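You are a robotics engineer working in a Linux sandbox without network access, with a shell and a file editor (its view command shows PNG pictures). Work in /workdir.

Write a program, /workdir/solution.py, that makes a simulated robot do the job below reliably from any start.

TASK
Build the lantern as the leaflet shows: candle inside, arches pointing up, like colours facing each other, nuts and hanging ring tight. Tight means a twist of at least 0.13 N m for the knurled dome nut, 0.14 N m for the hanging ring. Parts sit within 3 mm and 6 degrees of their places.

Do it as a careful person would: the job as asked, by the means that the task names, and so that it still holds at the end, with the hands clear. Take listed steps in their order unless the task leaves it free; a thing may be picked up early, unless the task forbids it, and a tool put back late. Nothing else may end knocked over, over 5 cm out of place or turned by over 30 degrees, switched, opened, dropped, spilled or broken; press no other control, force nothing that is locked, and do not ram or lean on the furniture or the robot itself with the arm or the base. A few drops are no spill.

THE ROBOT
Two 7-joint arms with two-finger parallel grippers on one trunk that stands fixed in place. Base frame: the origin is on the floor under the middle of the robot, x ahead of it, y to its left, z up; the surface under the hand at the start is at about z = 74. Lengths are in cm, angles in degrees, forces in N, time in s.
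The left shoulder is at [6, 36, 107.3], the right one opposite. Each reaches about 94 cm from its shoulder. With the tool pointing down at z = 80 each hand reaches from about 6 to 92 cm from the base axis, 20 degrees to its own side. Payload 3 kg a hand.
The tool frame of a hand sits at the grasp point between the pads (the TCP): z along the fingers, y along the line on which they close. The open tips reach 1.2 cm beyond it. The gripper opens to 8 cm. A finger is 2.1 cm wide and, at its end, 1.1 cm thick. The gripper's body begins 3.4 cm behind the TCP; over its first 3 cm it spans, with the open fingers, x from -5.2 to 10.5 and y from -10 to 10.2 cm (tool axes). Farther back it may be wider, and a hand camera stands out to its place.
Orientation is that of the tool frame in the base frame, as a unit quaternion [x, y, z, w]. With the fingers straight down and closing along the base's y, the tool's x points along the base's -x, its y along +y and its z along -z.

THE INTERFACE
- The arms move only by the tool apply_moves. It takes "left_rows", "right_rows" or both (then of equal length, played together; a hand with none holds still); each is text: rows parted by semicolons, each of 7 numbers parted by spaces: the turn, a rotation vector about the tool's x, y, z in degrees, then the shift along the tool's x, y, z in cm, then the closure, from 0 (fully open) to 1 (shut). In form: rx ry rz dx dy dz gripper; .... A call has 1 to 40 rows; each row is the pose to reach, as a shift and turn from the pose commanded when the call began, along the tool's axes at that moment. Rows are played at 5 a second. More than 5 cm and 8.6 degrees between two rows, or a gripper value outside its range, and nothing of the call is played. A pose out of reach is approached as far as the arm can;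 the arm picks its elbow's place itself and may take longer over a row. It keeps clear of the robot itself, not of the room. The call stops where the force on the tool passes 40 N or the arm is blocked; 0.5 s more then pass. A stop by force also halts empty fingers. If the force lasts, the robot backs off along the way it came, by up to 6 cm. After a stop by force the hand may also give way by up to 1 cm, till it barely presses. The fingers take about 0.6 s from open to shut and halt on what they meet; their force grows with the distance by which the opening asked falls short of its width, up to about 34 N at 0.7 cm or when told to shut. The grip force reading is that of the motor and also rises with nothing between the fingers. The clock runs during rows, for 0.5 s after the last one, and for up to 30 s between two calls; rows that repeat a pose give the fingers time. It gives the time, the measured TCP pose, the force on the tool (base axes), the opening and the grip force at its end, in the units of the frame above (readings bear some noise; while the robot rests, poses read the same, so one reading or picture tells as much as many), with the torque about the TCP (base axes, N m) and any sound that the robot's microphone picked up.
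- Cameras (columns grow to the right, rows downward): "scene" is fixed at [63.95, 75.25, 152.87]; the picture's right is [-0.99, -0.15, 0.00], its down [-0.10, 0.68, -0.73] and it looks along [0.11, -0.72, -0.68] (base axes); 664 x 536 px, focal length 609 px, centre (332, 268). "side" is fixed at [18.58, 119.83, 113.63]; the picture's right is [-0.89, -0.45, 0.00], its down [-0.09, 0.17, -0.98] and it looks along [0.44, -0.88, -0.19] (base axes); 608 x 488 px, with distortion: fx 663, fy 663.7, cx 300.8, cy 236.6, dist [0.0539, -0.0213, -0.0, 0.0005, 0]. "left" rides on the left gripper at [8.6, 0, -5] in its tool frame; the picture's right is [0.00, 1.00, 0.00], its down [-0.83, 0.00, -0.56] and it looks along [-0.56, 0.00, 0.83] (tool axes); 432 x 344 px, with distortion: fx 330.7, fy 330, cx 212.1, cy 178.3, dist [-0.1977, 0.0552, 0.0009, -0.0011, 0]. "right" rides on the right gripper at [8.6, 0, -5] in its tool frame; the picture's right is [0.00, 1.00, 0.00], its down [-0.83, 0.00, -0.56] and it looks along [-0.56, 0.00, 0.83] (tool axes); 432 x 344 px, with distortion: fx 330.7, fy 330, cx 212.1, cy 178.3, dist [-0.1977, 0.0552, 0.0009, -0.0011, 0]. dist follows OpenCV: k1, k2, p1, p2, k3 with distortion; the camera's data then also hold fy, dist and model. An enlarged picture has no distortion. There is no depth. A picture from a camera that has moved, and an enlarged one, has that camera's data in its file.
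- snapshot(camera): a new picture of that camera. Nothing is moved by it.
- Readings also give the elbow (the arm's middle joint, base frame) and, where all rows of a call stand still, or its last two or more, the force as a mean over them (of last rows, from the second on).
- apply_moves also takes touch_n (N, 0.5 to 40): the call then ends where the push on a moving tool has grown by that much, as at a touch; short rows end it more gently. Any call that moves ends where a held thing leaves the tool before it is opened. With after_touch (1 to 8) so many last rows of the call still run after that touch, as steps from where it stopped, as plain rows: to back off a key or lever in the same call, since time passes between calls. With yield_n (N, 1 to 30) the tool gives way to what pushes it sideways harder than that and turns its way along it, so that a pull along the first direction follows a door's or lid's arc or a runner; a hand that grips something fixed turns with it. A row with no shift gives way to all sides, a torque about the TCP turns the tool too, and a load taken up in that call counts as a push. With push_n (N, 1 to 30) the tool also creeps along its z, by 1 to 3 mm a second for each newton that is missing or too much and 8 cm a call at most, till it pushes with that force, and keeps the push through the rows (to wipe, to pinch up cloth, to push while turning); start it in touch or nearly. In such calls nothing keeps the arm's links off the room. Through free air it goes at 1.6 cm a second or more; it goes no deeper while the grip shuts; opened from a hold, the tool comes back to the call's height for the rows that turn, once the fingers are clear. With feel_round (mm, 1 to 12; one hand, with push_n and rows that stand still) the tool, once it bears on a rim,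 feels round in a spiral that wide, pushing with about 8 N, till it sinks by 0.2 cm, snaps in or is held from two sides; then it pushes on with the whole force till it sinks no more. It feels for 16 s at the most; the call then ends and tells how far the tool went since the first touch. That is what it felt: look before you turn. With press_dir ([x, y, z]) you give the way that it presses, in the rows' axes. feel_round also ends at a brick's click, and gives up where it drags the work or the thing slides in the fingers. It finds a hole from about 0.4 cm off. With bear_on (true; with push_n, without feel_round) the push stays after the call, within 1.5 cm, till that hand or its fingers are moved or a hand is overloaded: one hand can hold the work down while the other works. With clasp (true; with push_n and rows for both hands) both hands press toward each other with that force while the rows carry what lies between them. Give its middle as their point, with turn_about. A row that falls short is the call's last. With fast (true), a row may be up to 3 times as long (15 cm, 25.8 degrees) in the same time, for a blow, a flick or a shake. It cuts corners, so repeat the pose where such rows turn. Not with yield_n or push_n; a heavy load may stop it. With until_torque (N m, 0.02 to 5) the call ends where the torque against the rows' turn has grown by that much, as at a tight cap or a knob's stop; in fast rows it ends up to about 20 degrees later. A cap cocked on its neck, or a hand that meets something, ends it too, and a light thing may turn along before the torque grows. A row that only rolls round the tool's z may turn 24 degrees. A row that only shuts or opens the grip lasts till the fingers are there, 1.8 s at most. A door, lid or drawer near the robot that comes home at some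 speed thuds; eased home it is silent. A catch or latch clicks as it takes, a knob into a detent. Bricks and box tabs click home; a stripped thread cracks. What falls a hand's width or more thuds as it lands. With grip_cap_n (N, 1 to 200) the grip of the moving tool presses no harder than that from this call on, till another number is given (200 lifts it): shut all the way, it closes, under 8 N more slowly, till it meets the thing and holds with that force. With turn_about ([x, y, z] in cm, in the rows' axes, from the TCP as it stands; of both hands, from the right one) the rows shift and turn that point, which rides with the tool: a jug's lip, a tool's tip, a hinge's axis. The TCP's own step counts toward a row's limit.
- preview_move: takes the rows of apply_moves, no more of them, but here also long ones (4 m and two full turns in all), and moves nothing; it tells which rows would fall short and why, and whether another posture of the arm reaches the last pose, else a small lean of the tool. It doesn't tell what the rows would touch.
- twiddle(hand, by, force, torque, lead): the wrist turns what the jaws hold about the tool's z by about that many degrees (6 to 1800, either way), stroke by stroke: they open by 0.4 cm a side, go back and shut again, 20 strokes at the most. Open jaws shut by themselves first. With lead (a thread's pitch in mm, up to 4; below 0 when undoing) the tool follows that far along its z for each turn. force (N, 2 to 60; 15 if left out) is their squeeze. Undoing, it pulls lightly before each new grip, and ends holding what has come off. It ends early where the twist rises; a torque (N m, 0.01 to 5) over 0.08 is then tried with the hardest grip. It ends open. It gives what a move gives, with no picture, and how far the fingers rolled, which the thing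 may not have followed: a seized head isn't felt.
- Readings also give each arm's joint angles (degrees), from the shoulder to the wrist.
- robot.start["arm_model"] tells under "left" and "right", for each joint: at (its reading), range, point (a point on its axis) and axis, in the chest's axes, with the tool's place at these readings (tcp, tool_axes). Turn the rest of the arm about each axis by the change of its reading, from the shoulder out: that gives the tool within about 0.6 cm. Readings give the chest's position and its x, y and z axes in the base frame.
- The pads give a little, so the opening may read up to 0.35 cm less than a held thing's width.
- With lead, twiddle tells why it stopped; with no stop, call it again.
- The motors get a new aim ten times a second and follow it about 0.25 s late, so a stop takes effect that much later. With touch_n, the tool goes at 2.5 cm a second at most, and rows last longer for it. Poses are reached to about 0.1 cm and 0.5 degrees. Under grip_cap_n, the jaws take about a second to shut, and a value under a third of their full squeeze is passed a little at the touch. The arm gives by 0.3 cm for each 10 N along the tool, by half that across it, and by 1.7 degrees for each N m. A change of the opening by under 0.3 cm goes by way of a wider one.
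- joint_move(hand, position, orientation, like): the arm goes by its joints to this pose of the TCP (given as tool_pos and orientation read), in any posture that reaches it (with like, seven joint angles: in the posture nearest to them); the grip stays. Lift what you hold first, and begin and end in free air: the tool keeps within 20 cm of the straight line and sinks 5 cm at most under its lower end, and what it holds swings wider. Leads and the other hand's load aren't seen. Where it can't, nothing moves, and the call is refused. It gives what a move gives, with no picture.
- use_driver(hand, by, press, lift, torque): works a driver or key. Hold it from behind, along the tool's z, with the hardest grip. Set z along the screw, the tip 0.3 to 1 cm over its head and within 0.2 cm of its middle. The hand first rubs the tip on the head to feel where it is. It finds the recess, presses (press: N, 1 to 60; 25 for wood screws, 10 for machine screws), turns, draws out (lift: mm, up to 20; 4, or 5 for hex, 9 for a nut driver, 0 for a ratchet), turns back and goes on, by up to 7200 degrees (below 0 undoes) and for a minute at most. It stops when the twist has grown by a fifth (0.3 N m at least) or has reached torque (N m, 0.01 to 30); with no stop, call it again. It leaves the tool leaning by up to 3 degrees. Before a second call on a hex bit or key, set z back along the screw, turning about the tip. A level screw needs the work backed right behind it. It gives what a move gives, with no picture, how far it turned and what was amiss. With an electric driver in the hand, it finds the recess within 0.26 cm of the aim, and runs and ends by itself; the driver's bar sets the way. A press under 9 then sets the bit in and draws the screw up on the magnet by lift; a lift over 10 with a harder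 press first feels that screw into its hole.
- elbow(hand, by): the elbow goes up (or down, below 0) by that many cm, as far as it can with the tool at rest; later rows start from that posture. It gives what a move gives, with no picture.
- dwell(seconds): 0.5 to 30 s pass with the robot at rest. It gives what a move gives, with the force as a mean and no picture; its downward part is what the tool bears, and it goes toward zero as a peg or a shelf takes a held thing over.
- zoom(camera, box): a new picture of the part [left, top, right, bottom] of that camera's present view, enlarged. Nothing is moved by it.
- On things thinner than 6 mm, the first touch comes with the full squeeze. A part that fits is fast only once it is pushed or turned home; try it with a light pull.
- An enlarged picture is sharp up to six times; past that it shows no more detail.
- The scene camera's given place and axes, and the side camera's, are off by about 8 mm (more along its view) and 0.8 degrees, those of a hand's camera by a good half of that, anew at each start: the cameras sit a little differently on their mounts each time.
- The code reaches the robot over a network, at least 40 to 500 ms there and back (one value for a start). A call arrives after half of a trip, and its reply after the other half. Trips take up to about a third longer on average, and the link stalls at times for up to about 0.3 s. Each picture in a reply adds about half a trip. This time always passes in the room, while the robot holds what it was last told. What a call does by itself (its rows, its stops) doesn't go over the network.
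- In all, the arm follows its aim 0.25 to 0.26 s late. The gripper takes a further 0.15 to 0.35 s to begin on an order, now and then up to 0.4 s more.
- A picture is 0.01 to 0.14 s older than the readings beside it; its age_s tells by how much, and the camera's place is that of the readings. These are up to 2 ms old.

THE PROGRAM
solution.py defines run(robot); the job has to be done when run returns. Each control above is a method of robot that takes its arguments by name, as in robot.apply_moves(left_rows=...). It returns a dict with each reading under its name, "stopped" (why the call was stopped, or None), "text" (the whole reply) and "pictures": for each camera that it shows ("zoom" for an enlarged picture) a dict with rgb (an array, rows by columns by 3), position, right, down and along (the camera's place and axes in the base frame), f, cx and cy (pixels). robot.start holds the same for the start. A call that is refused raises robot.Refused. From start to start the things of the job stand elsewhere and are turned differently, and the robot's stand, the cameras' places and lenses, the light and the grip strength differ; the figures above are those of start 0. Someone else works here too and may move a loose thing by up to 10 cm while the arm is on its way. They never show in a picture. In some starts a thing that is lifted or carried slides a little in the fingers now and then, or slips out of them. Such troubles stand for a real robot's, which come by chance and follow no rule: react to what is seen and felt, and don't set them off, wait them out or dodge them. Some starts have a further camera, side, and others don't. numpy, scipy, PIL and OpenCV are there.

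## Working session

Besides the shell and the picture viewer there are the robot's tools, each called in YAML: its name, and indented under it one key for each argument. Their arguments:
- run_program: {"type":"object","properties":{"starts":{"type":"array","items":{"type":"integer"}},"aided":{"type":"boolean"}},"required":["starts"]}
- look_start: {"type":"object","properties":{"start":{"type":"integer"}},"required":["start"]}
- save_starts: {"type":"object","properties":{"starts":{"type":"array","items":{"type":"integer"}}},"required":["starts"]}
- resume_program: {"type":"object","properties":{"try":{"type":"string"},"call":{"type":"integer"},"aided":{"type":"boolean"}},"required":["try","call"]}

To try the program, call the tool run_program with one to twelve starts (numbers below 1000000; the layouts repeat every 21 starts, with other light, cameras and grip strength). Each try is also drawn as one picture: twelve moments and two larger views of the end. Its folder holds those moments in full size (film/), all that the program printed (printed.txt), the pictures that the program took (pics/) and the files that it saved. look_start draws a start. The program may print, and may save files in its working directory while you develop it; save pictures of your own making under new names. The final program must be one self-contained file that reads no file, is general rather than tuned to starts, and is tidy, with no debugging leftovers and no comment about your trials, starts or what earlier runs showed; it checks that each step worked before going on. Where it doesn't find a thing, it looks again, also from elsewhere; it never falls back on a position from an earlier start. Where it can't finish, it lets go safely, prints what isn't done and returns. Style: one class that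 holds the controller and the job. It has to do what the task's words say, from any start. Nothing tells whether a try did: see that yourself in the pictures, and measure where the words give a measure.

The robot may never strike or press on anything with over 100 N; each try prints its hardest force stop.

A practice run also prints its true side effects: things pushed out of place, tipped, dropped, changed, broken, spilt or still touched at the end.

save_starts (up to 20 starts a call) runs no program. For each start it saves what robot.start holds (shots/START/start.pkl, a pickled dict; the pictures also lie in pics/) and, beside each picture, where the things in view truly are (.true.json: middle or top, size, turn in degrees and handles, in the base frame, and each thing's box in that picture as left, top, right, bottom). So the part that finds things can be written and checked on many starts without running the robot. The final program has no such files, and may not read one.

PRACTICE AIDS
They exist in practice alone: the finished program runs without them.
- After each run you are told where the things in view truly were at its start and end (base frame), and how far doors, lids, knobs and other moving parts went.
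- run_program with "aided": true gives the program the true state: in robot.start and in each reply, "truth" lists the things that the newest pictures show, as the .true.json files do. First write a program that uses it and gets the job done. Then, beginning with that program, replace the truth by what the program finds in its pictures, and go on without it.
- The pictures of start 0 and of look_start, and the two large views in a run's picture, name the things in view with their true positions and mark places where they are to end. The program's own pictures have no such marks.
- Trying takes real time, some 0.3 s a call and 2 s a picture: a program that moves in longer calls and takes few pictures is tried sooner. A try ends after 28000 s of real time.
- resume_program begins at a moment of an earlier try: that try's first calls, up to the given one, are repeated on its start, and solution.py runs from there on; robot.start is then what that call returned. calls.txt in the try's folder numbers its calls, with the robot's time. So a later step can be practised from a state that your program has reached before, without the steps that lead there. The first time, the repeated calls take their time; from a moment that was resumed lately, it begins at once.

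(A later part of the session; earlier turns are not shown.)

```bash
cd /workdir; cat src/g_*.py
```

```text
    # ------------------------------------------------------------ looking

    def things(self, apart_from=None):
        return [thing for thing in (self.base, *self.holder.values(), *self.loose)
                if thing is not apart_from]

    def blocks(self, apart_from=None):
        """All that stands in the room, but for one thing or one part of a thing."""
        rows = np.vstack([self.leaflet] + [blocks_of(thing) for thing in self.things(apart_from)])
        if apart_from is None or apart_from in self.things() + self.lost:
            return rows
        return rows[norm(rows[:, :2] - apart_from.pose[:2], axis=1) > 1]

    def picture(self, point, size):
        """A view from where the hand stands, enlarged to `size` cm round a point."""
        for _ in range(3):
            before = self.measured()
            x, y, z = to_own(point[:3], before) @ DOWN - CAMERA
            depth = SIGHT[0] * x + SIGHT[2] * z
            ray = np.array([y, SIGHT[0] * z - SIGHT[2] * x]) / depth
            half = np.clip(165 * size / depth, 36, 216) * np.array([1, 344 / 432])
            middle = [214, 175] + 330 * ray * (1 - 0.17 * min(1, ray @ ray))
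            middle = np.clip(middle, half, [432, 344] - half)
            box = [int(round(value)) for value in (*(middle - half), *(middle + half))]
            self.now.update(self.robot.zoom(camera=self.hand, box=box))
            if norm(self.measured()[:3] - before[:3]) < 0.06:
                break
        shot = self.now["pictures"]["zoom"]
        axes = np.array([shot["right"], shot["down"], shot["along"]], float).T
        return SimpleNamespace(
            rgb=np.asarray(shot["rgb"], np.float32), eye=np.array(shot["position"], float),
            axes=Rotation.from_matrix(axes).as_matrix(), up=np.array([0, 0, 1]), f=shot["f"],
            centre=np.array([shot["cx"], shot["cy"]]), mount=self.mount[self.hand],
            tool=self.measured(), fields={}, whole=False, others=[])

    def in_hand(self, view, origin=np.zeros(6)):
        """A view in the axes of a pose that rides with the hand."""
        return SimpleNamespace(**dict(vars(view), eye=to_own(self.eye[self.hand], origin), whole=True,
                                      axes=attitude(origin).T @ DOWN @ CAMERA_AXES, up=np.zeros(3)))

    def look(self, point, size, yaw, distance=0, thing=None):
        """A view of a point from above all things, with the hand's yaw as near to `yaw` as can be.
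        If it is meant for a thing, it is one in which that is hidden as little as can be."""
        hand, blocks = self.hand, self.blocks(thing)
        middle, options = easy_yaw(hand, point), []
        for turn, out in sorted(product(range(-180, 180, 15), range(0, 50, 6)),
                                key=lambda option: abs(option[0]) + 0.7 * option[1]):
            pose = make_pose(point, TABLE + 20, middle + wrap(yaw + turn - middle),
                             out * along(azimuth(hand, point)))
            ray, offset = (attitude(pose) @ DOWN @ way for way in (SIGHT, CAMERA))
            if ray[2] > -0.65:
                continue
            length = max(distance, (self.safe_height(pose) + offset[2] - point[2]) / -ray[2])
            pose[:3] = point[:3] - length * ray - offset
            if reachable(hand, pose) and clearance(hand, pose, 8, self.leaflet) > 1.5:
                sight = point[:3] - np.arange(2, length, 0.5)[:, None] * ray
                options.append(((distances(sight, blocks) < 1.2).sum() if thing else 0, pose))
                if options[-1][0] == 0:
                    break
        if not options:
            raise RuntimeError("there is no place to look from")
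        self.travel(min(options, key=lambda option: option[0])[1], jaw=None if self.held else 8)
        view = self.picture(point, size)
        view.whole, view.others = bool(thing), self.things(thing) if thing else []
        return view

    def overview(self, x, y):
        """A view of the table from straight above."""
        pose = make_pose((0, 0), 0, -180 * SIDE[self.hand], (34, 0))
        pose[:3] = [x, y * SIDE[self.hand], TABLE + 50] - attitude(pose) @ DOWN @ CAMERA
        self.travel(pose, jaw=8)
        return self.picture(np.array([x, y * SIDE[self.hand], TABLE]), 999)

    def calibrate(self, overview):
        """Finds out how the hand's camera sits, from views of the base and of its own fingers."""
        hand, views = self.hand, [overview]
        self.leaflet = leaflet_blocks(views)
        found = find(views, self.base, 3, self.leaflet)
        if not found:
            raise RuntimeError("the base is not to be seen")
        poses = [max((search(views, self.base, pose, 0.6, 4) for pose in found),
                     key=lambda result: result[1] - abs(result[0][1]) / 100)[0]]
        for turn, aside, distance in ((-160, 5, 26), (-80, -5, 31), (0, 5, 31), (80, -5, 26)):
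            yaw = azimuth(hand, poses[0]) + SIDE[hand] * turn
            point = np.append(poses[0][:2] + aside * along(yaw + 90), TABLE + 5)
            views.append(self.look(point, 999, yaw, distance))
            poses.append(search(views[-1:], self.base, poses[0], 2.4, 6)[0])
        corners = np.array([[*rod, z] for rod in RODS for z in (PLATE, 6)])

        def misfit(values):
            pose = make_pose(values, TABLE, values[2])
            return np.concatenate([5 * values[3:]] + [
                (project(view, to_room(corners, pose), np.append(values[3:], 0))
                 - project(view, to_room(corners, own))).ravel() for view, own in zip(views, poses)])

        values = least_squares(misfit, np.r_[poses[0][[0, 1, 3]], np.zeros(6)]).x
        self.mount[hand][:6] = values[3:]
        self.eye[hand] = np.mean([to_own(view.eye, view.tool) for view in views], 0)
        _, seen, self.mount[hand][:] = fit(
            views, self.base, make_pose(values, TABLE, values[2]), [1, 1, 0, 5, 0, 0], 0.35,
            [(self.in_hand(view), PAD_EDGES) for view in views])
        if seen < 0.7:
            self.mount[hand][:] = 0
            raise RuntimeError("the views of the base do not agree")

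    def found(self, thing, pose):
        if thing.parts:
            pose[3] = thing.pose[3] + wrap(pose[3] - thing.pose[3], KINDS[thing.kind].period)
        thing.pose = pose
        self.lost.remove(thing)
        if thing not in self.things():
            self.loose.append(thing)

    def survey(self, views):
        """Finds the things as they stand at first."""
        self.leaflet = leaflet_blocks(views)
        for kind in dict.fromkeys(thing.kind for thing in self.lost):
            wanted = [thing for thing in self.lost if thing.kind == kind]
            for thing, pose in zip(wanted, find(views, wanted[0], len(wanted), self.blocks())):
                self.found(thing, pose)

    def recognise(self, views, thing, point):
        """How a lost thing stands, lies or leans near a point, or None."""
        blocks, small = self.blocks(thing), max(extent(thing), height_of(thing) / 2) < 3
        alike = [middle_of(part, compose(whole.pose, part.pose)) for whole in self.things()
                 for part in whole.parts if part.kind == thing.kind]
        alike += [middle_of(other, other.pose) for other in self.loose if other.kind == thing.kind]
        results = [refine(views, thing, home, 0.3) for home in thing.homes]
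        for propped in (False, True)[:1 + (thing.kind in ("pillar", "panel", "candle", "ring"))]:
            step, radius = (1.0, 11) if propped and not small else (0.25 if small else 0.5, 20)
            span = np.arange(-radius, radius + step, step)
            places = grid(point[0] + span, point[1] + span, TABLE)
            places = places[(places[:, 0] > 53) & occupied(views, places, (0.3, 1, 2.5, 4, 5.5))]
            places = places[gaps(places, self.leaflet).min(1, initial=0) > -1]
            if propped:
                places = np.vstack([places, places + [0, 0, 1.3]])
            else:
                places = places[gaps(places, blocks).min(1) > 0.5]
            if len(places):
                results += [refine(views, thing, pose, 2 * step) for pose in likely_poses(
                    views, thing, places, postures(thing, propped), step, 40 if propped else 8)]
            results = [(pose, seen) for pose, seen in results
                       if all(norm(middle_of(thing, pose) - other) > 1.2 for other in alike)]
            pose, seen = max(results, key=lambda result: result[1], default=(None, 0))
            if seen > 0.7:
                break
        return pose if seen > 0.5 else None

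    def hunt(self, thing):
        """Looks for a lost thing: round the place where it last was, then farther off."""
        for shift in ((0, 0), (0, 22), (0, -22), (16, 0), (-12, 0)):
            point = np.append(np.clip(middle_of(thing, thing.pose)[:2] + shift, (61, -45), (84, 45)), TABLE + 2)
            if not self.held and point[1] * SIDE[self.hand] < -5:
                self.use(OTHER[self.hand])
            views = [self.look(point, 999, easy_yaw(self.hand, point) + turn, 36) for turn in (110, 0, -110)]
            for view in views:
                view.whole, view.others = True, self.things(thing)
            pose = self.recognise(views, thing, point)
            if pose is not None:
                return self.found(thing, pose)
        raise RuntimeError("the %s is not to be found" % thing.kind)

    def locate(self, thing, yaw):
        """Measures from close by how a thing stands or lies."""
        pose, height = thing.pose, height_of(thing)
        point = middle_of(thing, pose)
        size = 7 + (max(2 * extent(thing), height) if fallen(pose) or height > 6 else 2 * extent(thing))
        yaws = yaw + np.copysign(80, easy_yaw(self.hand, point) - yaw), yaw
        views = [self.look(point, size, yaw, thing=thing) for yaw in yaws]
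        results = [refine(views, thing, pose, 0.5)] if fallen(pose) or thing.kind not in LOOSE else []
        if thing.kind in LOOSE:
            turn = 90 if thing.kind == "ring" else 10 * bool(KINDS[thing.kind].period)
            results.append(search(views, thing, make_pose(point, TABLE, pose[3]), 1.5, turn))
            lying = [posture for posture in postures(thing) if fallen(posture)]
            span = np.arange(-2, 2.1, 0.25)
            if lying:
                results += [refine(views, thing, guess, 0.3) for guess in likely_poses(
                    views, thing, grid(point[0] + span, point[1] + span, TABLE), np.array(lying), 0.25, 3)]
        pose, seen = max(results, key=lambda result: result[1] - 0.04 * fallen(result[0]))
        if seen < 0.5:
            self.lose(thing)
        thing.pose = pose if fallen(pose) or pose[2] > TABLE + 0.5 else at_height(pose, TABLE)

    def check_holder(self, kind):
        """Looks at a rack: where it stands, which of its places are filled, in which colour."""
        holder, point = self.holder[kind], self.holder[kind].pose[:3] + [0, 0, 7]
        yaws = [90, 0]
        if kind == "panel":
            middle = easy_yaw(self.hand, point)
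            yaws = [middle + wrap(holder.pose[3] + 90 - middle, 180)]
        views = [self.look(point, 30, yaw, 32) for yaw in yaws]
        pose, seen = search(views, holder, holder.pose, 2.4, 8)
        if seen < 0.4:
            self.lose(holder)
        holder.pose, holder.parts, tints = at_height(pose, TABLE), [], []
        for part in self.full_holder(kind):
            expected = compose(holder.pose, part.pose)
            pose, seen = search(views, part, expected, 0.3, 3)
            if seen > 0.55:
                part.pose = relative(holder.pose, at_height(pose, expected[2]))
                holder.parts.append(part)
                pane = to_room(grid(np.linspace(-1, 1, 7), [0], 7.0), pose)
                red, green, _ = sample(views[0].rgb, project(views[0], pane)[None])[0].mean(0)
                tints.append(np.log(red / green))
        if kind == "panel":
            if self.red_tint is None and len(tints) < 4:
                raise RuntimeError("not all four panels are to be seen")
            self.red_tint = np.median(tints) if self.red_tint is None else self.red_tint
            for part, tint in zip(holder.parts, tints):
                part.red = tint > self.red_tint

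    def measure_lantern(self):
        """Measures the lantern's place from two sides, and that of its pillars. Gives the views."""
        base, middle = self.base, easy_yaw(self.hand, self.base.pose)
        yaw = np.clip(self.aim[self.hand][3], middle - 120, middle + 120)
        point = base.pose[:3] + [0, 0, 7 + 5 * bool(self.fitted("roof"))]
        views = [self.look(point, 27, turned, 27) for turned in (yaw, yaw + np.copysign(90, middle - yaw))]
        pose, seen = search(views, base, base.pose, 2.4, 15)
        if seen < 0.5:
            self.lose(base)
        base.pose, self.surveyor = at_height(pose, TABLE), self.hand
        for pillar in [] if self.fitted("roof") else self.fitted("pillar"):
            self.shows(views, pillar)
        return views

    def shows(self, views, part):
        """Measures a part of the lantern anew. Tells whether it is there, within its play."""
        expected = compose(self.base.pose, part.pose)
        pose, seen = search(views, part, expected, 0.3, 8 * bool(KINDS[part.kind].period))
        if seen < 0.5 or norm(pose[:3] - expected[:3]) > 0.3:
            return False
        part.pose = relative(self.base.pose, at_height(pose, expected[2]))
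        return True

    def inspect_held(self, doubt=1):
        """Measures how the held thing sits in the fingers: it may have slid down or swung."""
        thing = self.held
        origin = thing.pose * [1, 1, 1, 0, 1, 1]
        view = self.in_hand(self.picture(middle_of(thing, self.foot()), 1.5 * extent(thing) + height_of(thing) + 2), origin)
        swing = {"nut": 0, "cup": 0}.get(thing.kind, 0.5) * doubt
        spread = [0.07 * doubt, 0.02, 0.5, 2 * (thing.kind == "roof"), swing, swing / 4]
        pose, seen, _ = max((fit([view], thing, make_pose((0, 0), -slid, thing.pose[3]), spread, 0.15 + 0.05 * doubt)
                             for slid in (0, 0.4, 0.8)), key=lambda result: result[1] + 0.05 * result[0][2])
        if seen > 0.45:
            thing.pose = compose(origin, pose)
```

```bash
cd /workdir; cat src/h_*.py
```

```text
    # ------------------------------------------------------------ picking up and putting down

    def placing(self, hand, kind, offset, jaw, target, blocks):
        """The best of the like-looking poses of a target for a thing held at `offset`, or None."""
        in_lantern = norm(target[:2] - self.base.pose[:2]) < 7
        turns = np.arange(0, 360, KINDS[kind].period or 15)
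        if in_lantern and not KINDS[kind].period:
            turns = offset[3] + np.arange(0, 360, 180 if kind == "nut" else 90)
        options = []
        for turn in turns if abs(norm(offset[4:]) - norm(target[4:])) < 48 else []:
            pose = target + [0, 0, 0, turn, 0, 0]
            tool = tool_for(hand, pose, offset)
            if norm(tool[4:]) < 48 and lowest_tip(tool, 0) > TABLE - 0.1 and usable(hand, tool):
                room = clearance(hand, tool, jaw, blocks)
                if room > 0.7 or (in_lantern and kind in ("cup", "candle")):
                    options.append((grasp_of(hand, tool, pose, jaw, room, 0).cost, pose))
        return min(options, key=lambda option: option[0])[1] if options else None

    def plan(self, thing, targets, hands, leans):
        """A grasp with which a thing gets to one of the targets, and that target; or None.
        A fallen thing other than a nut gets there by way of the other hand."""
        blocks = self.blocks(thing)
        if fallen(thing.pose):
            options = fallen_grasps(thing, hands, blocks)
        else:
            options = grasps(thing.kind, thing.pose, hands, blocks, leans)[:12]
        for grasp in options:
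            grasp.passed = fallen(thing.pose) and fallen(grasp.offset) and thing.kind != "nut"
            if grasp.passed and meeting(grasp.hand, thing.kind, grasp.offset, grasp.jaw):
                return grasp, targets[0]
            for target in [] if grasp.passed else targets:
                if self.placing(grasp.hand, thing.kind, grasp.offset, grasp.jaw, target, blocks) is not None:
                    return grasp, target
        return None

    def pick(self, thing, targets, hands, leans):
        """Looks at a thing from close by, grips it, and lifts it clear of all others. Gives the
        target that it can be brought to, or None if it is better left for now."""
        plan = self.plan(thing, targets, hands, leans)
        if plan and thing in self.loose:
            self.use(plan[0].hand)
            self.locate(thing, plan[0].tool[3])
            plan = self.plan(thing, targets, [self.hand], leans)
        if not plan:
            return None
        grasp, target = plan
        if not self.grip(thing, grasp):
            self.rise()
            if thing in self.loose:
                self.lose(thing, "was not gripped")
            raise RuntimeError("the %s was not gripped" % thing.kind)
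        offset = grasp.offset.copy()
        if not fallen(thing.pose):
            offset = relative(self.measured(), thing.pose)
            offset[[1, 5]] = 0  # the fingers centre it and set it square
            if thing.kind in ("pillar", "panel", "ring"):
                offset[3] -= wrap(offset[3], 90)
        for holder in self.holder.values():
            holder.parts = [part for part in holder.parts
                            if norm(compose(holder.pose, part.pose)[:3] - thing.pose[:3]) > 1.5]
        if thing in self.loose:
            self.loose.remove(thing)
        self.held, thing.homes, thing.pose, thing.jaw = thing, [thing.pose], offset, grasp.jaw
        self.rise()
        if grasp.passed:
            self.hand_over()
        return target

    def grip(self, thing, grasp):
        """Comes down on a thing and shuts the fingers. Tells whether they hold it."""
        tool = grasp.tool
        near = backed(tool, APPROACH) if fallen(thing.pose) else at_height(tool, tool[2] + 3)
        self.travel(at_height(near, max(near[2], self.safe_height(near))), jaw=grasp.jaw)
        if self.aim[self.hand][2] > near[2] + 0.5 and not self.lower(near[2], step=2):
            return False
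        self.settle(at_height(near, self.aim[self.hand][2]))
        low = lowest_tip(tool, grasp.jaw) < TABLE + 0.15
        end = at_height(tool, tool[2] + 0.5 * low)
        if not self.move(end, step=0.5, touch_n=4):
            return False
        self.settle(end)
        if low:
            self.lower(tool[2] - 0.4, 0.05, 2)
            self.move(at_height(tool, self.measured()[2] + 0.05))
            grasp.offset = relative(self.measured(), compose(tool, grasp.offset))
        self.set_jaw(0, KINDS[thing.kind].squeeze)
        width = self.now[self.hand + "_width"]
        if self.gripping() and width < grasp.jaw - 0.4 and (thing.kind == "ring" or width > grasp.jaw - 2.3):
            return True
        self.set_jaw(grasp.jaw)
        return False

    def hand_over(self):
        """Passes the held thing to the other hand, which takes it by its top."""
        giver, taker, thing = self.hand, OTHER[self.hand], self.held
        poses = meeting(giver, thing.kind, thing.pose, thing.jaw)
        if not poses:
            raise RuntimeError("the %s cannot be passed on" % thing.kind)
        self.travel(poses[0])
        self.inspect_held(4)
        taken = tool_for(taker, self.foot(), poses[1])
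        self.hand, self.held = taker, None
        try:
            self.travel(backed(taken, 6), jaw=opening(thing.kind) + 1)
            if self.move(taken, step=0.5, touch_n=4):
                self.set_jaw(0, KINDS[thing.kind].squeeze)
            if not (self.jaw[taker] == 0 and self.gripping()):
                self.set_jaw(opening(thing.kind) + 1)
                self.move(backed(taken, 12))
                self.park()
                raise RuntimeError("the other hand missed the %s" % thing.kind)
        except RuntimeError:
            self.hand, self.held = giver, thing
            raise
        self.hand = giver
        self.set_jaw(thing.jaw)
        self.move(backed(self.aim[giver], 12), step=2)
        self.park()
        self.hand, self.held, thing.pose, thing.jaw = taker, thing, poses[1], opening(thing.kind)
        self.inspect_held(4)

    def hover(self, target, above, exact=True):
        """Brings the held thing over a target. Gives the tool's pose for it to be at the target."""
        thing = self.held
        pose = self.placing(self.hand, thing.kind, thing.pose, thing.jaw, target, self.blocks())
        if pose is None:
            raise RuntimeError("the %s cannot be brought to its place" % thing.kind)
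        tool = tool_for(self.hand, pose, thing.pose)
        self.travel(at_height(tool, max(self.safe_height(tool), tool[2] + above)))
        if exact:
            self.inspect_held()
            tool = tool_for(self.hand, pose, thing.pose)
            self.move(at_height(tool, self.aim[self.hand][2]))
        if self.aim[self.hand][2] > tool[2] + above + 0.1 and not self.lower(tool[2] + above, 1.5):
            raise RuntimeError("the %s met something on its way down" % thing.kind)
        if exact:
            self.settle(at_height(tool, tool[2] + above))
        return tool

    def let_go(self):
        """Opens and leaves upwards. Gives the thing, with its pose in the room."""
        thing, pose, self.held = self.held, self.foot(), None
        thing.pose = pose
        self.set_jaw(thing.jaw)
        self.rise()
        return thing

    def put_down(self, spot):
        self.lower(self.hover(spot, 1.2, False)[2] - 0.8, 0.1, 2.5)
        self.loose.append(self.held)
        thing = self.let_go()
        if norm(spot[4:]) < 45:
            thing.pose = make_pose(thing.pose, TABLE, thing.pose[3])

    def set_aside(self):
        """Puts the held thing down on the table, where it is handy."""
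        thing = thing_of(self.held.kind, self.foot())
        for spot in islice(self.spots(thing, self.base.pose), 200):
            if self.placing(self.hand, thing.kind, self.held.pose, self.held.jaw, spot, self.blocks()) is not None:
                return self.put_down(spot)
        raise RuntimeError("there is no room to put the %s down" % thing.kind)

    # ------------------------------------------------------------ making room

    def blocks_later(self, thing, base, built):
        """What will stand round a thing once the base is at a pose, bare or built upon."""
        first = [kind for kind in ("cup", "candle") if kind != thing.kind and thing.kind != "cup"]
        others = [other for other in self.loose if other is not thing and other.kind not in first]
        lantern = [post(base, 8.2, 14.5), post(base, 1.5, STUD_TIP)] if built else [
            blocks_of(thing_of("base"), base) + [0, 0, 0, 0, 0, 0.6, 0]]
        return np.vstack([self.leaflet] + lantern
                         + [blocks_of(other) for other in [*self.holder.values(), *others]])

    def handy(self, thing, pose, base, spare):
        """Whether a thing at a pose can be gripped from straight above when it is needed."""
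        blocks = self.blocks_later(thing, base, thing.kind not in ("cup", "candle"))
        return not fallen(pose) and any(
            all(grasps(thing.kind, pose + np.r_[out * along(azimuth(hand, pose)), 0, 0, 0, 0],
                       [hand], blocks, [0]) for out in (spare, 0))
            for hand in FITTER.get(thing.kind, SIDE))

    def spots(self, thing, base, keep_free=np.zeros((0, 7))):
        """Free places on the table where a thing is handy, the nearest first."""
        places = grid(np.arange(61, 80, 2.0), np.arange(-44, 45, 2.0), TABLE)
        blocks = np.vstack([self.blocks(thing), keep_free, post(base, 11, 0)])
        places = places[gaps(places, blocks).min(1) > extent(thing) + 3]
        for place in sorted(places, key=lambda place: norm(place[:2] - thing.pose[:2])):
            for turn in (0, 30, -30, 60, -60, 90) if thing.kind == "ring" else (0,):
                spot = make_pose(place, TABLE, heading(place[:2] - base[:2]) + turn)
                if all(self.handy(thing, spot + [0, 0, 0, error, 0, 0], base, 3)
                       for error in ((8, -8) if thing.kind == "ring" else (0,))):
                    yield spot

    def relocate(self, thing, base, keep_free=np.zeros((0, 7))):
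        """Moves a loose thing to where it is handy, with a leaning hand if need be. A fallen nut
        is stood on its rim, from where it rights itself; or first laid with its top this way."""
        spots = list(islice(self.spots(thing, base, keep_free), 60))
        choices = [spots]
        if fallen(thing.pose) and thing.kind == "nut":
            choices = [[np.r_[spot[:3], 0, 0, 0] + resting(thing, lean, turn)
                        for spot in spots[::4] for turn in turns]
                       for lean, turns in ((20, range(0, 360, 45)), (88, (0, 45, -45)))]
        for targets in choices:
            if self.plan(thing, targets, SIDE, LEANS):
                spot = self.pick(thing, targets, SIDE, LEANS)
                if spot is not None:
                    self.put_down(spot)
                return
        raise RuntimeError("the %s cannot be brought within easy reach" % thing.kind)

    def movable(self, thing, base=None):
        """Whether there is any grip on a thing, now or with the bare base at a pose."""
        blocks = self.blocks(thing) if base is None else self.blocks_later(thing, base, False)
        if fallen(thing.pose):
            return bool(fallen_grasps(thing, SIDE, blocks))
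        return any(grasps(thing.kind, thing.pose, SIDE, blocks, [lean]) for lean in LEANS)

    @staticmethod
    def within_reach(base, spare=1.0):
        rods = [compose(base, make_pose(rod, 0))[:2] for rod in RODS]
        return (max(norm(rod - shoulder("right")[:2]) for rod in rods) < 78.4 - spare
                and norm(base[:2] - shoulder("left")[:2]) < 74.4 - spare and base[0] > 61 + spare)

    def drags(self):
        """Ways to pull the base by one rod: the rod, where it ends, the base's poses on the way.
        The base swings in behind the rod like a trailer."""
        for rod, slant in product(RODS, range(-45, 46, 15)):
            start = compose(self.base.pose, make_pose(rod, 0))
            way = along(self.base.pose[3] + heading(rod) + slant)
            poses, behind = [self.base.pose], slant
            for length in range(1, 22):
                behind -= 0.4 * np.degrees(np.sin(np.radians(behind)) / norm(rod))
                yaw = self.base.pose[3] + slant - behind
                end = start[:2] + length * way
                poses = poses + [make_pose(end - norm(rod) * along(yaw + heading(rod)), TABLE, yaw)]
                if length % 2 and poses[-1][0] > 62 and norm(end - shoulder("right")[:2]) < 78:
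                    yield start, end, poses

    def choose_drag(self, suits):
        """The drag to a pose that suits for which the least has to be moved, and what that is."""
        fixed = np.vstack([self.leaflet] + [blocks_of(holder) for holder in self.holder.values()])
        free = np.array([self.movable(thing) for thing in self.loose], bool)
        options = []
        for rod, end, poses in self.drags():
            swept = np.vstack([blocks_of(thing_of("base"), pose)[:1] for pose in poses[2:] or poses])
            first = np.array([gaps(thing.pose[None], swept).min() < extent(thing) + 1.3
                              for thing in self.loose], bool)
            near = sum(norm(thing.pose[:2] - poses[-1][:2]) < 14 for thing in self.loose)
            if gaps(poses[-1][None], fixed).min() > 10.5 and all(free | ~first):
                options.append((len(poses) + 8 * sum(first) + 4 * near, rod, end, poses[-1], swept, first))
        best = None
        suiting = (option for option in sorted(options, key=lambda option: option[0]) if suits(option[3]))
        for _, (cost, rod, end, final, swept, first) in zip(range(25), suiting):
            first = first | [not self.movable(thing, final) for thing in self.loose]
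            stuck = sum(first & ~free)
            if best is None or stuck < best[0]:
                best = stuck, rod, end, final, swept, [
                    thing for thing, early in zip(self.loose, first & free) if early]
            if not stuck:
                break
        if best is None:
            raise RuntimeError("there is no room to move the base")
        return best[1:]

    def pull_base(self, suits):
        rod, end, final, swept, early = self.choose_drag(suits)
        for thing in early:
            before = thing.pose
            self.relocate(thing, final, swept)
            if norm(thing.pose[:2] - before[:2]) < 1:
                raise RuntimeError("the %s is still in the way" % thing.kind)
        self.use("right")
        before = self.base.pose
        self.measure_lantern()
        if norm(self.base.pose[:2] - before[:2]) > 1:
            raise RuntimeError("the base has been moved")
        rod = thing_of("rod", compose(self.base.pose, relative(before, rod)))
        options = grasps("rod", rod.pose, ["right"], self.blocks(rod), LEANS[:4])
        if not (options and self.grip(rod, options[0])):
            raise RuntimeError("the base was not gripped")
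        tool = options[0].tool
        lifted = at_height(tool, tool[2] + 0.2)
        self.move(lifted, make_pose(end, lifted[2], tool[3], tool[4:]), step=0.4, touch_n=15)
        self.move(at_height(self.aim[self.hand], tool[2]))
        self.set_jaw(opening("rod"))
        self.base.pose = final
        self.rise()
        self.measure_lantern()

    def place_base(self):
        """Pulls the base to where both hands reach it from straight above."""
        for _ in range(3):
            if not self.within_reach(self.base.pose, 0):
                self.pull_base(self.within_reach)
        if not self.within_reach(self.base.pose, 0):
            raise RuntimeError("the base stays out of reach")

    def make_handy(self):
        """Moves nuts and ring that would be hard to get at once the lantern stands."""
        for _ in range(12):
            self.place_base()
            home = self.base.pose
            awkward = [thing for thing in self.loose if thing.kind in ("nut", "ring")
                       and not self.handy(thing, thing.pose, home, 0.8)]
            if not awkward:
                return
            thing = max(awkward, key=lambda thing: (self.movable(thing), thing.kind == "ring"))
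            if not self.movable(thing):
                self.pull_base(lambda pose: self.movable(thing, pose + [0.5, 0.8, 0, 0, 0, 0])
                               and self.movable(thing, pose + [0.5, -0.8, 0, 0, 0, 0]))
            self.relocate(thing, home)
        raise RuntimeError("the small parts cannot be laid out")
```

```bash
cd /workdir; cat src/i_*.py; cat dev_tail.py; cat ed.py; cat vt.py
```

```text
    # ------------------------------------------------------------ fitting the parts

    def fitted(self, kind):
        return [part for part in self.base.parts if part.kind == kind]

    def fetch(self, kind, seat):
        """Takes a loose thing into an upright hand, unless that holds it already."""
        hands, target = FITTER.get(kind, SIDE), compose(self.base.pose, seat)
        for _ in range(3):
            if self.held:
                return
            things = [thing for thing in self.loose if thing.kind == kind]
            if not things:
                raise RuntimeError("the %s is not to be seen" % kind)
            ready = [thing for thing in things if self.plan(thing, thing.pose, target, hands, [0])]
            if ready:
                self.pick(ready[0], ready[0].pose, target, hands, [0])
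            else:
                self.relocate(max(things, key=self.movable), self.base.pose)
        if not self.held:
            raise RuntimeError("the %s stays out of reach" % kind)

    def fetch_from_holder(self, kind, seats, red=None):
        """Takes the most awkward pillar or panel first. Gives the seat that it can be brought to."""
        hands, holder = FITTER[kind], self.holder[kind]
        if not self.held:
            self.use(hands[0])
            self.check_holder(kind)
            options = []
            for part in [part for part in holder.parts if part.red == red]:
                pose = compose(holder.pose, part.pose)
                plans = [(self.plan(part, pose, compose(self.base.pose, seat), hands, LEANS), seat)
                         for seat in seats]
                plans = [(norm(plan[1][4:]), part, pose, seat) for plan, seat in plans if plan]
                options += [min(plans, key=lambda plan: round(plan[0]))] if plans else []
            if not options:
                raise RuntimeError("there is no %s to be had" % kind)
            _, part, pose, seat = max(options, key=lambda option: round(option[0]))
            self.pick(part, pose, compose(self.base.pose, seat), hands, LEANS)
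        for seat in seats:
            target = compose(self.base.pose, seat)
            if self.placing(self.hand, self.held, self.held.pose, target, self.blocks(target)) is not None:
                return seat
        raise RuntimeError("the %s cannot be brought to its place" % kind)

    def feel_way_in(self):
        down = (attitude(self.aim[self.hand]) @ DOWN).T @ [0, 0, -1]
        self.play([(self.aim[self.hand], 0)] * 3, push_n=5, feel_round=3, press_dir=list(down))

    def slide_in(self, measure, depth):
        """Lowers the held thing the last `depth` cm onto its seat, which `measure` gives."""
        for attempt in range(3):
            seat = self.hover(measure(), depth + 0.5)[2]
            if not self.lower(seat + depth - min(depth - 0.2, 0.8), 0.1, 2.5) and attempt:
                self.feel_way_in()
            if self.measured()[2] < seat + depth - 0.4:
                if self.measured()[2] > seat + 1:
                    self.lower(seat + 0.5, 0.4, 7)
                self.lower(seat - 0.5, 0.1, 3.5)
                if self.measured()[2] < seat + 0.35:
                    return
            self.rise()
        raise RuntimeError("the %s does not go in" % self.held.kind)

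    def confirm(self, part):
        """Counts a part in once it is seen to sit in its place."""
        self.base.parts.append(part)
        if not any(self.shows(self.measure_lantern(), part) for _ in range(2)):
            self.base.parts.pop()
            raise RuntimeError("the %s is not in its place" % part.kind)
        if part.kind in self.left_over:
            self.left_over[part.kind] -= 1

    def fit_inside(self, kind):
        """Cup and candle are let go as deep as the hand gets between the rods."""
        part = thing_of(kind, make_pose((0, 0), SEAT[kind]))
        self.place_base()
        self.fetch(kind, make_pose((0, 0), DEEPEST - KINDS[kind].grip))
        self.measure_lantern()
        self.hover(at_height(self.base.pose, TABLE + DEEPEST + self.held.pose[2]), 0)
        self.let_go()
        self.confirm(part)

    def free_seats(self, kind, seats):
        """Those of the seats that are still empty, the nearest to the robot first."""
        free = [seat for seat in seats
                if all(norm(part.pose[:2] - seat[:2]) > 2 for part in self.fitted(kind))]
        return sorted(free, key=lambda seat: compose(self.base.pose, seat)[0])

    def fit_pillar(self):
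        seat = self.fetch_from_holder(
            "pillar", self.free_seats("pillar", [make_pose(rod, PLATE) for rod in RODS]))

        def measure():
            self.measure_lantern()
            return compose(self.base.pose, seat)

        self.slide_in(measure, ROD_TIP - PLATE)
        self.let_go()
        self.confirm(thing_of("pillar", seat))

    def fit_panel(self, red):
        sides = [make_pose(4.2 * along(yaw), PLATE, yaw + 90) for yaw in ((0, 180) if red else (90, 270))]
        seat = self.fetch_from_holder("panel", self.free_seats("panel", sides), red)

        def measure():
            views = self.measure_lantern()
            pair = [part for part in self.fitted("pillar") if norm(part.pose[:2] - seat[:2]) < 5]
            if not all([self.shows(views, pillar) for pillar in pair]):
                raise RuntimeError("a pillar is not in its place")
            one, other = (pillar.pose[:2] for pillar in pair)
            yaw = seat[3] + wrap(heading(other - one) - seat[3], 180)
            return compose(self.base.pose, make_pose((one + other) / 2, PLATE, yaw))

        self.slide_in(measure, PILLAR)
        self.let_go()
        self.confirm(thing_of("panel", seat))

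    def fit_roof(self):
        seat = make_pose((0, 0), SEAT["roof"])
        self.measure_lantern()
        self.fetch("roof", seat)
        self.slide_in(lambda: compose(self.base.pose, seat), ROD_TIP - SEAT["roof"])
        self.let_go()
        self.confirm(thing_of("roof", seat))

    # ------------------------------------------------------------ screwing

    def turn(self, axis, yaw, jaw, sink=0.0, rate=22, **options):
        """Rolls the upright hand round an axis to a yaw, once the fingers are at an opening."""
        start = make_pose(axis, self.aim[self.hand][2], self.aim[self.hand][3])
        end = make_pose(axis, start[2] - sink, yaw)
        count = int(np.clip(np.ceil(abs(yaw - start[3]) / rate), 1, 39))
        return self.play([(pose, jaw) for pose in np.linspace(start, end, count + 1)], **options)

    def set_on_thread(self, seat, tip):
        """Lowers the held nut or ring until it rests on the tip of its thread."""
        for attempt in range(3):
            self.measure_lantern()
            tool = self.hover(compose(self.base.pose, at_height(seat, tip)), 0.5)
            touched = not self.lower(tool[2] - 0.9, 0.05, 2.5)
            if touched and self.measured()[2] > tool[2] - 0.17 and attempt:
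                self.feel_way_in()
            if touched and self.measured()[2] < tool[2] - 0.17:
                return make_pose(tool, self.measured()[2], tool[3])
            self.rise()
        raise RuntimeError("the %s does not find its thread" % self.held.kind)

    def fit_nut(self):
        seat = self.free_seats("nut", [make_pose(rod, SEAT["nut"], heading(rod)) for rod in RODS])[0]
        self.fetch("nut", seat)
        axis = self.set_on_thread(seat, ROD_TIP)
        self.held, middle = None, axis[3]
        self.turn(axis, middle + 50, 0, grip_cap_n=12)
        for _ in range(22):
            self.turn(axis, middle - 50, 0, 0.022, grip_cap_n=12)
            self.turn(axis, middle + 50, 2.6)
        self.turn(axis, middle + 35, 2.6)
        self.lower(TABLE + SEAT["nut"] + 1.35, 0.05, 3)
        for _ in range(14):
            self.set_jaw(0)
            tight = not self.turn(axis, middle - 35, 0, rate=3, until_torque=TIGHT["nut"])
            self.turn(axis, middle + 35, 2.6)
            if tight:
                break
        self.rise()
        self.confirm(thing_of("nut", seat))
        if not tight:
            print("A nut may not be tight.")

    def fit_ring(self):
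        seat = make_pose((0, 0), SEAT["ring"])
        self.fetch("ring", seat)
        axis = self.set_on_thread(seat, STUD_TIP)
        self.held, middle = None, azimuth(self.hand, axis) - 45 * SIDE[self.hand]
        start = middle + 90 + wrap(axis[3] - middle - 90, 180) * 0
        self.turn(axis, start, 0, grip_cap_n=12)
        for _ in range(24):
            if not self.turn(axis, start - 180, 0, 0.04, 12, grip_cap_n=12, until_torque=0.08):
                break
            self.turn(axis, start, opening("ring"))
        self.set_jaw(0)
        tight = not self.turn(axis, self.aim[self.hand][3] - 38, 0, rate=1, until_torque=TIGHT["ring"])
        seat[3] = self.measured()[3] - self.base.pose[3]
        self.set_jaw(opening("ring"))
        self.rise()
        self.confirm(thing_of("ring", seat))
        if not tight:
            print("The ring may not be tight.")

    # ------------------------------------------------------------ the job

    def look_round(self, shift=0):
        """Surveys the table with the hand at work and, unless that holds a thing, the other one."""
        views = []
        for hand in [self.hand] + [hand for hand in SIDE if hand != self.hand and not self.held]:
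            self.use(hand)
            place = 70 - shift, (20 if hand == "left" else 17) + 2 * shift
            views.append(self.overview(*place) if self.mount[hand].any() else self.calibrate(*place))
        return self.survey(views)

    def begin(self):
        self.hand = "right"
        self.park()
        self.hand = "left"
        missing = self.look_round()
        if missing:
            raise RuntimeError("not to be seen: " + ", ".join(missing))

    def insist(self, step, *arguments):
        for attempt in range(4):
            try:
                if attempt:
                    self.rise()
                    self.look_round((0, 3, -3)[attempt - 1])
                return step(*arguments)
            except RuntimeError as trouble:
                print("Trouble: %s." % trouble)
        return False

    def steps(self):
        return ([("find the parts", self.begin), ("seat the cup", self.fit_inside, "cup"),
                 ("put the candle in", self.fit_inside, "candle"),
                 ("lay out the small parts", self.make_handy)]
                + [("fit a pillar", self.fit_pillar)] * 4
                + [("fit a red panel", self.fit_panel, True)] * 2
                + [("fit a green panel", self.fit_panel, False)] * 2
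                + [("put the roof on", self.fit_roof)] + [("tighten a nut", self.fit_nut)] * 4
                + [("tighten the ring", self.fit_ring)])

    def build(self):
        steps = self.steps()
        while steps and self.insist(*steps[0][1:]) is not False:
            steps.pop(0)
        print("Not done: %s." % ", ".join(step[0] for step in steps) if steps else "The lantern is built.")
        self.rise()
        self.park()


def run(robot):
    LanternBuilder(robot).build()


# ================================================================ DEV
import pickle, time, traceback, os
np.set_printoptions(precision=2, suppress=True, linewidth=200)
LOG = open('log.txt', 'a')
G = SimpleNamespace(n=CFG.get('call', 0), t=0, depth=0, b=None, pics=0, truth=[], worst=0)
def log(*a):
    print('%4d %4.0f %s' % (G.n, G.t, ' ' * G.depth), *a, file=LOG, flush=True)
class Stop(Exception): pass
class Proxy:
    def __init__(s, r): s.r = r; s.start = r.start; s.Refused = r.Refused
    def __getattr__(s, name):
        def call(**kw):
            if G.n > CFG.get('maxn', 2500): raise Stop('call guard')
            o = getattr(s.r, name)(**kw); G.n += 1; G.t = o.get('time_s', G.t)
            if o.get('truth'): G.truth = o['truth']
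            if name == 'apply_moves':
                h = G.b.hand
                extra = [l for l in o['text'].split('\n') if not l.startswith(('left_', 'right_', 'chest', 'time_s', 'left joints', 'right joints'))]
                if extra or CFG.get('all'):
                    log('.', h[0], np.array(o[h + '_tool_pos']), 'F', o[h + '_ft_force'], 'T', o[h + '_wrist_torque'][2], 'w', o[h + '_width'], {k: v for k, v in kw.items() if 'rows' not in k and k != 'press_dir'}, *[e[:150] for e in extra])
            return o
        return call
def short(a):
    if isinstance(a, SimpleNamespace): return getattr(a, 'kind', 'view')
    if isinstance(a, np.ndarray): return str(a) if a.size <= 7 else 'arr'
    if isinstance(a, (list, tuple)): return '[%s]' % ' '.join(short(x) for x in a[:4])
    if isinstance(a, dict): return 'both'
    if callable(a): return 'fn'
    return '%.2f' % a if isinstance(a, float) else str(a)
def wrapm(name, after=None, show=True):
    f = getattr(LanternBuilder, name)
    def g(self, *a, **k):
        if show: log(name, self.hand[0], *[short(x) for x in a])
        G.depth += 1
        try: r = f(self, *a, **k)
        except RuntimeError as e:
            if not getattr(e, 'said', 0): log('!!', name, e); e.said = 1
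            raise
        finally: G.depth -= 1
        if after: after(self, r, *a)
        return r
    setattr(LanternBuilder, name, g)
NAMES = dict(base='lantern base', roof='roof', cup='cup', candle='candle', ring='ring', nut='nut', pillar='grooved', panel='glazed')
def true_of(kind, pose):
    c = [t for t in G.truth if NAMES.get(kind, '??') in t['name'] and (kind != 'candle' or 'cup' not in t['name'])]
    if not c: return ''
    t = min(c, key=lambda t: norm(np.array(t['centre'][:2]) - pose[:2]))
    return 'true d=%s z=%s dyaw=%.0f tilt=%s' % (np.array(t['centre'][:2]) - pose[:2], t['foot_top_z'][0], wrap(t['yaw'] - pose[3], KINDS[kind].period or 360), t.get('tilt'))
def overlay(views, thing, pose, tag):
    ims = []
    for v in views:
        im = v.rgb[:, :, ::-1].astype(np.uint8).copy()
        for p in project(v, placed(seen_outline(v, thing, pose), pose)[:, 0]):
            if abs(p).max() < 1e4: cv2.circle(im, (int(round(p[0])), int(round(p[1]))), 0, (255, 0, 255), -1)
        ims.append(cv2.resize(im, (int(im.shape[1] * 440 / im.shape[0]), 440)) if im.shape[0] != 440 else im)
    cv2.imwrite('o%04d_%s.jpg' % (G.n, tag), np.hstack(ims))
_search, _fit = search, fit
def search(views, thing, pose, radius, turn):
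    r = _search(views, thing, pose, radius, turn)
    if len(views) > 1 or thing.kind != 'base':
        log('~', thing.kind, r[0][:4], 'moved', (r[0] - pose)[[0, 1, 3]], 'seen %.2f' % r[1], true_of(thing.kind, r[0]))
        if r[1] < CFG.get('draw', 0.62) and not (len(views) == 1 and thing.kind in ('pillar', 'panel') and r[1] < .45): overlay(views, thing, r[0], thing.kind.replace(' ', ''))
    return r
def fit(views, thing, guess, spread, reach=0.25, calibrate=False):
    r = _fit(views, thing, guess, spread, reach, calibrate)
    if calibrate: log('~ mount', r[2], 'seen %.2f' % r[1])
    elif G.b.held is thing:
        log('~ held', thing.kind, r[0], 'moved', r[0] - guess, 'seen %.2f' % r[1], true_of(thing.kind, compose(G.b.measured(), r[0])))
        if r[1] < CFG.get('draw', 0.62): overlay(views, thing, r[0], 'held' + thing.kind)
    return r
for m in 'fit_inside make_handy fit_pillar fit_panel fit_roof fit_nut fit_ring relocate pull_base look_round feel_way_in put_down'.split(): wrapm(m)
wrapm('grip', lambda b, r, kind, tool: log(' gripped', b.measured(), 'w', b.now[b.hand + '_width'], b.now[b.hand + '_finger_force']))
wrapm('hover', lambda b, r, target, above: log(' hover tool', r, 'foot miss', (b.foot() - target)[:3], b.foot()[4:]), False)
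wrapm('let_go', lambda b, r: log(' let go', r.kind, r.pose[:4]), False)
wrapm('survey', lambda b, r, v: log(' missing', r, 'base', b.base.pose[[0, 1, 3]], *['%s%s' % (t.kind, t.pose[:2]) for t in b.loose]), False)
wrapm('check_holder', lambda b, r, kind: log(' holder', [p.red for p in b.holder[kind].parts]), False)
for m in 'confirm slide_in set_on_thread locate pick measure_lantern travel rise look fetch fetch_from_holder calibrate'.split(): wrapm(m, None, False)
_insist = LanternBuilder.insist
def insist(self, step, *a):
    if G.step >= CFG.get('stop', 99): raise Stop('stage end')
    t0 = time.process_time()
    r = _insist(self, step, *a); G.step += 1
    log('== step %d done' % G.step, r, 'cpu %.0f' % (time.process_time() - t0))
    pickle.dump((G.n, {k: v for k, v in self.__dict__.items() if k not in ('robot', 'now')}), open('state%02d.pkl' % G.step, 'wb'))
    return r
LanternBuilder.insist = insist
_steps = LanternBuilder.steps
LanternBuilder.steps = lambda self: _steps(self)[CFG.get('step', 0):]
def run(robot):
    G.b = b = LanternBuilder(Proxy(robot)); G.step = CFG.get('step', 0)
    if 'state' in CFG: b.__dict__.update(pickle.load(open(CFG['state'], 'rb'))[1])
    try:
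        if 'test' in globals(): test(b)
        else: b.build()
    except Stop as e: print(e, 't=%.0f' % G.t, 'calls', G.n)
    except Exception: log(traceback.format_exc()); print(traceback.format_exc()[-600:])
def sub(f,*pairs):
    import glob
    p=glob.glob('/workdir/src/%s_*.py'%f)[0] if len(f)==1 else '/workdir/'+f; s=open(p).read()
    for a,b in zip(pairs[::2],pairs[1::2]):
        assert s.count(a)==1,(f,s.count(a),a[:70]); s=s.replace(a,b)
    open(p,'w').write(s)
def between(f,a,b,new):
    import glob
    p=glob.glob('/workdir/src/%s_*.py'%f)[0] if len(f)==1 else '/workdir/'+f; s=open(p).read()
    i=s.index(a); j=s.index(b,i) if b else len(s); open(p,'w').write(s[:i]+new+s[j:])
import json,glob,sys,pickle,time
exec(''.join(open(f).read() for f in sorted(glob.glob('src/*.py'))))
np.set_printoptions(precision=2,suppress=True,linewidth=170)
def load(name,mount=None,whole=False):
    j=json.load(open(name+'.json'))
    return SimpleNamespace(rgb=cv2.imread(name+'.png')[:,:,::-1].astype(np.float32),eye=np.array(j['position']),axes=Rotation.from_matrix(np.array([j['right'],j['down'],j['along']]).T).as_matrix(),f=j['f'],centre=np.array([j['cx'],j['cy']]),mount=np.array(j.get('mount',np.zeros(7))) if mount is None else mount,j=j,fields={},whole=whole)
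def truth(n):
    seen={}
    for f in glob.glob('shots/%d/pics/*.true.json'%n):
        j=json.load(open(f)); j=j if isinstance(j,list) else j.get('things',j)
        for t in j: seen[(t['name'],tuple(t['centre']))]=t
    return list(seen.values())
def draw(view,things,sc=1.0):
    im=cv2.resize(view.rgb[:,:,::-1].astype(np.uint8),None,fx=sc,fy=sc,interpolation=cv2.INTER_CUBIC)
    for t in things:
        for p in (project(view,placed(seen_outline(view,t,t.pose),t.pose)[:,0])+.5)*sc-.5:
            if abs(p).max()<1e4: cv2.circle(im,(int(round(p[0])),int(round(p[1]))),1 if sc>1.2 else 0,(255,0,255),-1)
    return im
```

```bash
cd /workdir; ls -lt runs | head -50; for d in runs/01[0-9]* runs/020*; do echo $d $(wc -l < $d/calls.txt) $(tail -n1 $d/calls.txt | cut -c1-80); done
```

```text
total 172
drwxr-xr-x 4 agent agent 4096 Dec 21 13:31 023_start0
drwxr-xr-x 4 agent agent 4096 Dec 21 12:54 022_start8
drwxr-xr-x 4 agent agent 4096 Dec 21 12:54 022_start3
drwxr-xr-x 4 agent agent 4096 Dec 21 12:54 022_start13
drwxr-xr-x 4 agent agent 4096 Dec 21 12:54 022_start10
drwxr-xr-x 4 agent agent 4096 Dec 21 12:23 021_start3
drwxr-xr-x 4 agent agent 4096 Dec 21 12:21 021_start13
drwxr-xr-x 4 agent agent 4096 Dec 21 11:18 020_start20
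drwxr-xr-x 4 agent agent 4096 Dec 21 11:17 020_start16
drwxr-xr-x 4 agent agent 4096 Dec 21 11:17 020_start18
drwxr-xr-x 4 agent agent 4096 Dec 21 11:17 020_start17
drwxr-xr-x 4 agent agent 4096 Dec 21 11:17 020_start19
drwxr-xr-x 4 agent agent 4096 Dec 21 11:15 019_start8
drwxr-xr-x 4 agent agent 4096 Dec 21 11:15 019_start6
drwxr-xr-x 4 agent agent 4096 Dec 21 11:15 019_start14
drwxr-xr-x 4 agent agent 4096 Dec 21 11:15 019_start12
drwxr-xr-x 4 agent agent 4096 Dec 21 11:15 019_start10
drwxr-xr-x 4 agent agent 4096 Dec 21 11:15 019_start5
drwxr-xr-x 4 agent agent 4096 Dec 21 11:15 019_start7
drwxr-xr-x 4 agent agent 4096 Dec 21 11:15 019_start15
drwxr-xr-x 4 agent agent 4096 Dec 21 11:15 019_start11
drwxr-xr-x 4 agent agent 4096 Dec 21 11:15 019_start4
drwxr-xr-x 4 agent agent 4096 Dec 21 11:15 019_start13
drwxr-xr-x 4 agent agent 4096 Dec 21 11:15 019_start9
drwxr-xr-x 4 agent agent 4096 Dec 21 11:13 018_start0
drwxr-xr-x 4 agent agent 4096 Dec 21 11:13 018_start1
drwxr-xr-x 4 agent agent 4096 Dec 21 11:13 018_start3
drwxr-xr-x 4 agent agent 4096 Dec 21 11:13 018_start2
drwxr-xr-x 4 agent agent 4096 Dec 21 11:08 017_start0
drwxr-xr-x 4 agent agent 4096 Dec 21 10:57 016_start0
drwxr-xr-x 4 agent agent 4096 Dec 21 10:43 015_start0
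drwxr-xr-x 4 agent agent 4096 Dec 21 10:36 014_start0
drwxr-xr-x 4 agent agent 4096 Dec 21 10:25 013_start0
drwxr-xr-x 4 agent agent 4096 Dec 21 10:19 012_start0
drwxr-xr-x 4 agent agent 4096 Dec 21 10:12 011_start0
drwxr-xr-x 4 agent agent 4096 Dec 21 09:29 010_start0
drwxr-xr-x 4 agent agent 4096 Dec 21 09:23 009_start0
drwxr-xr-x 4 agent agent 4096 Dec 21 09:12 008_start0
drwxr-xr-x 4 agent agent 4096 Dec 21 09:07 007_start0
drwxr-xr-x 4 agent agent 4096 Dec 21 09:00 006_start0
drwxr-xr-x 4 agent agent 4096 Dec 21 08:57 005_start0
drwxr-xr-x 4 agent agent 4096 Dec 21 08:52 004_start0
drwxr-xr-x 4 agent agent 4096 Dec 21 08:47 003_start0
runs/010_start0 56 56 105.3 s apply_moves
runs/011_start0 1068 1068 1598.7 s apply_moves
runs/012_start0 90 90 182.2 s apply_moves
runs/013_start0 171 171 324.4 s apply_moves
runs/014_start0 267 267 504.4 s apply_moves
runs/015_start0 320 320 578.1 s snapshot
runs/016_start0 414 414 916.4 s apply_moves
runs/017_start0 410 410 814.5 s snapshot
runs/018_start0 31 31 51.5 s zoom
runs/018_start1 31 31 48.8 s zoom
runs/018_start2 31 31 43.0 s zoom
runs/018_start3 31 31 43.8 s zoom
runs/019_start10 31 31 45.5 s zoom
runs/019_start11 31 31 47.1 s zoom
runs/019_start12 31 31 44.2 s zoom
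runs/019_start13 31 31 41.7 s zoom
runs/019_start14 31 31 50.4 s zoom
runs/019_start15 31 31 46.2 s zoom
runs/019_start4 31 31 44.7 s zoom
runs/019_start5 31 31 49.9 s zoom
runs/019_start6 31 31 47.9 s zoom
runs/019_start7 31 31 43.9 s zoom
runs/019_start8 31 31 47.1 s zoom
runs/019_start9 31 31 42.5 s zoom
runs/020_start16 31 31 55.9 s zoom
runs/020_start17 31 31 47.9 s zoom
runs/020_start18 31 31 46.2 s zoom
runs/020_start19 31 31 43.1 s zoom
runs/020_start20 31 31 50.1 s zoom
```

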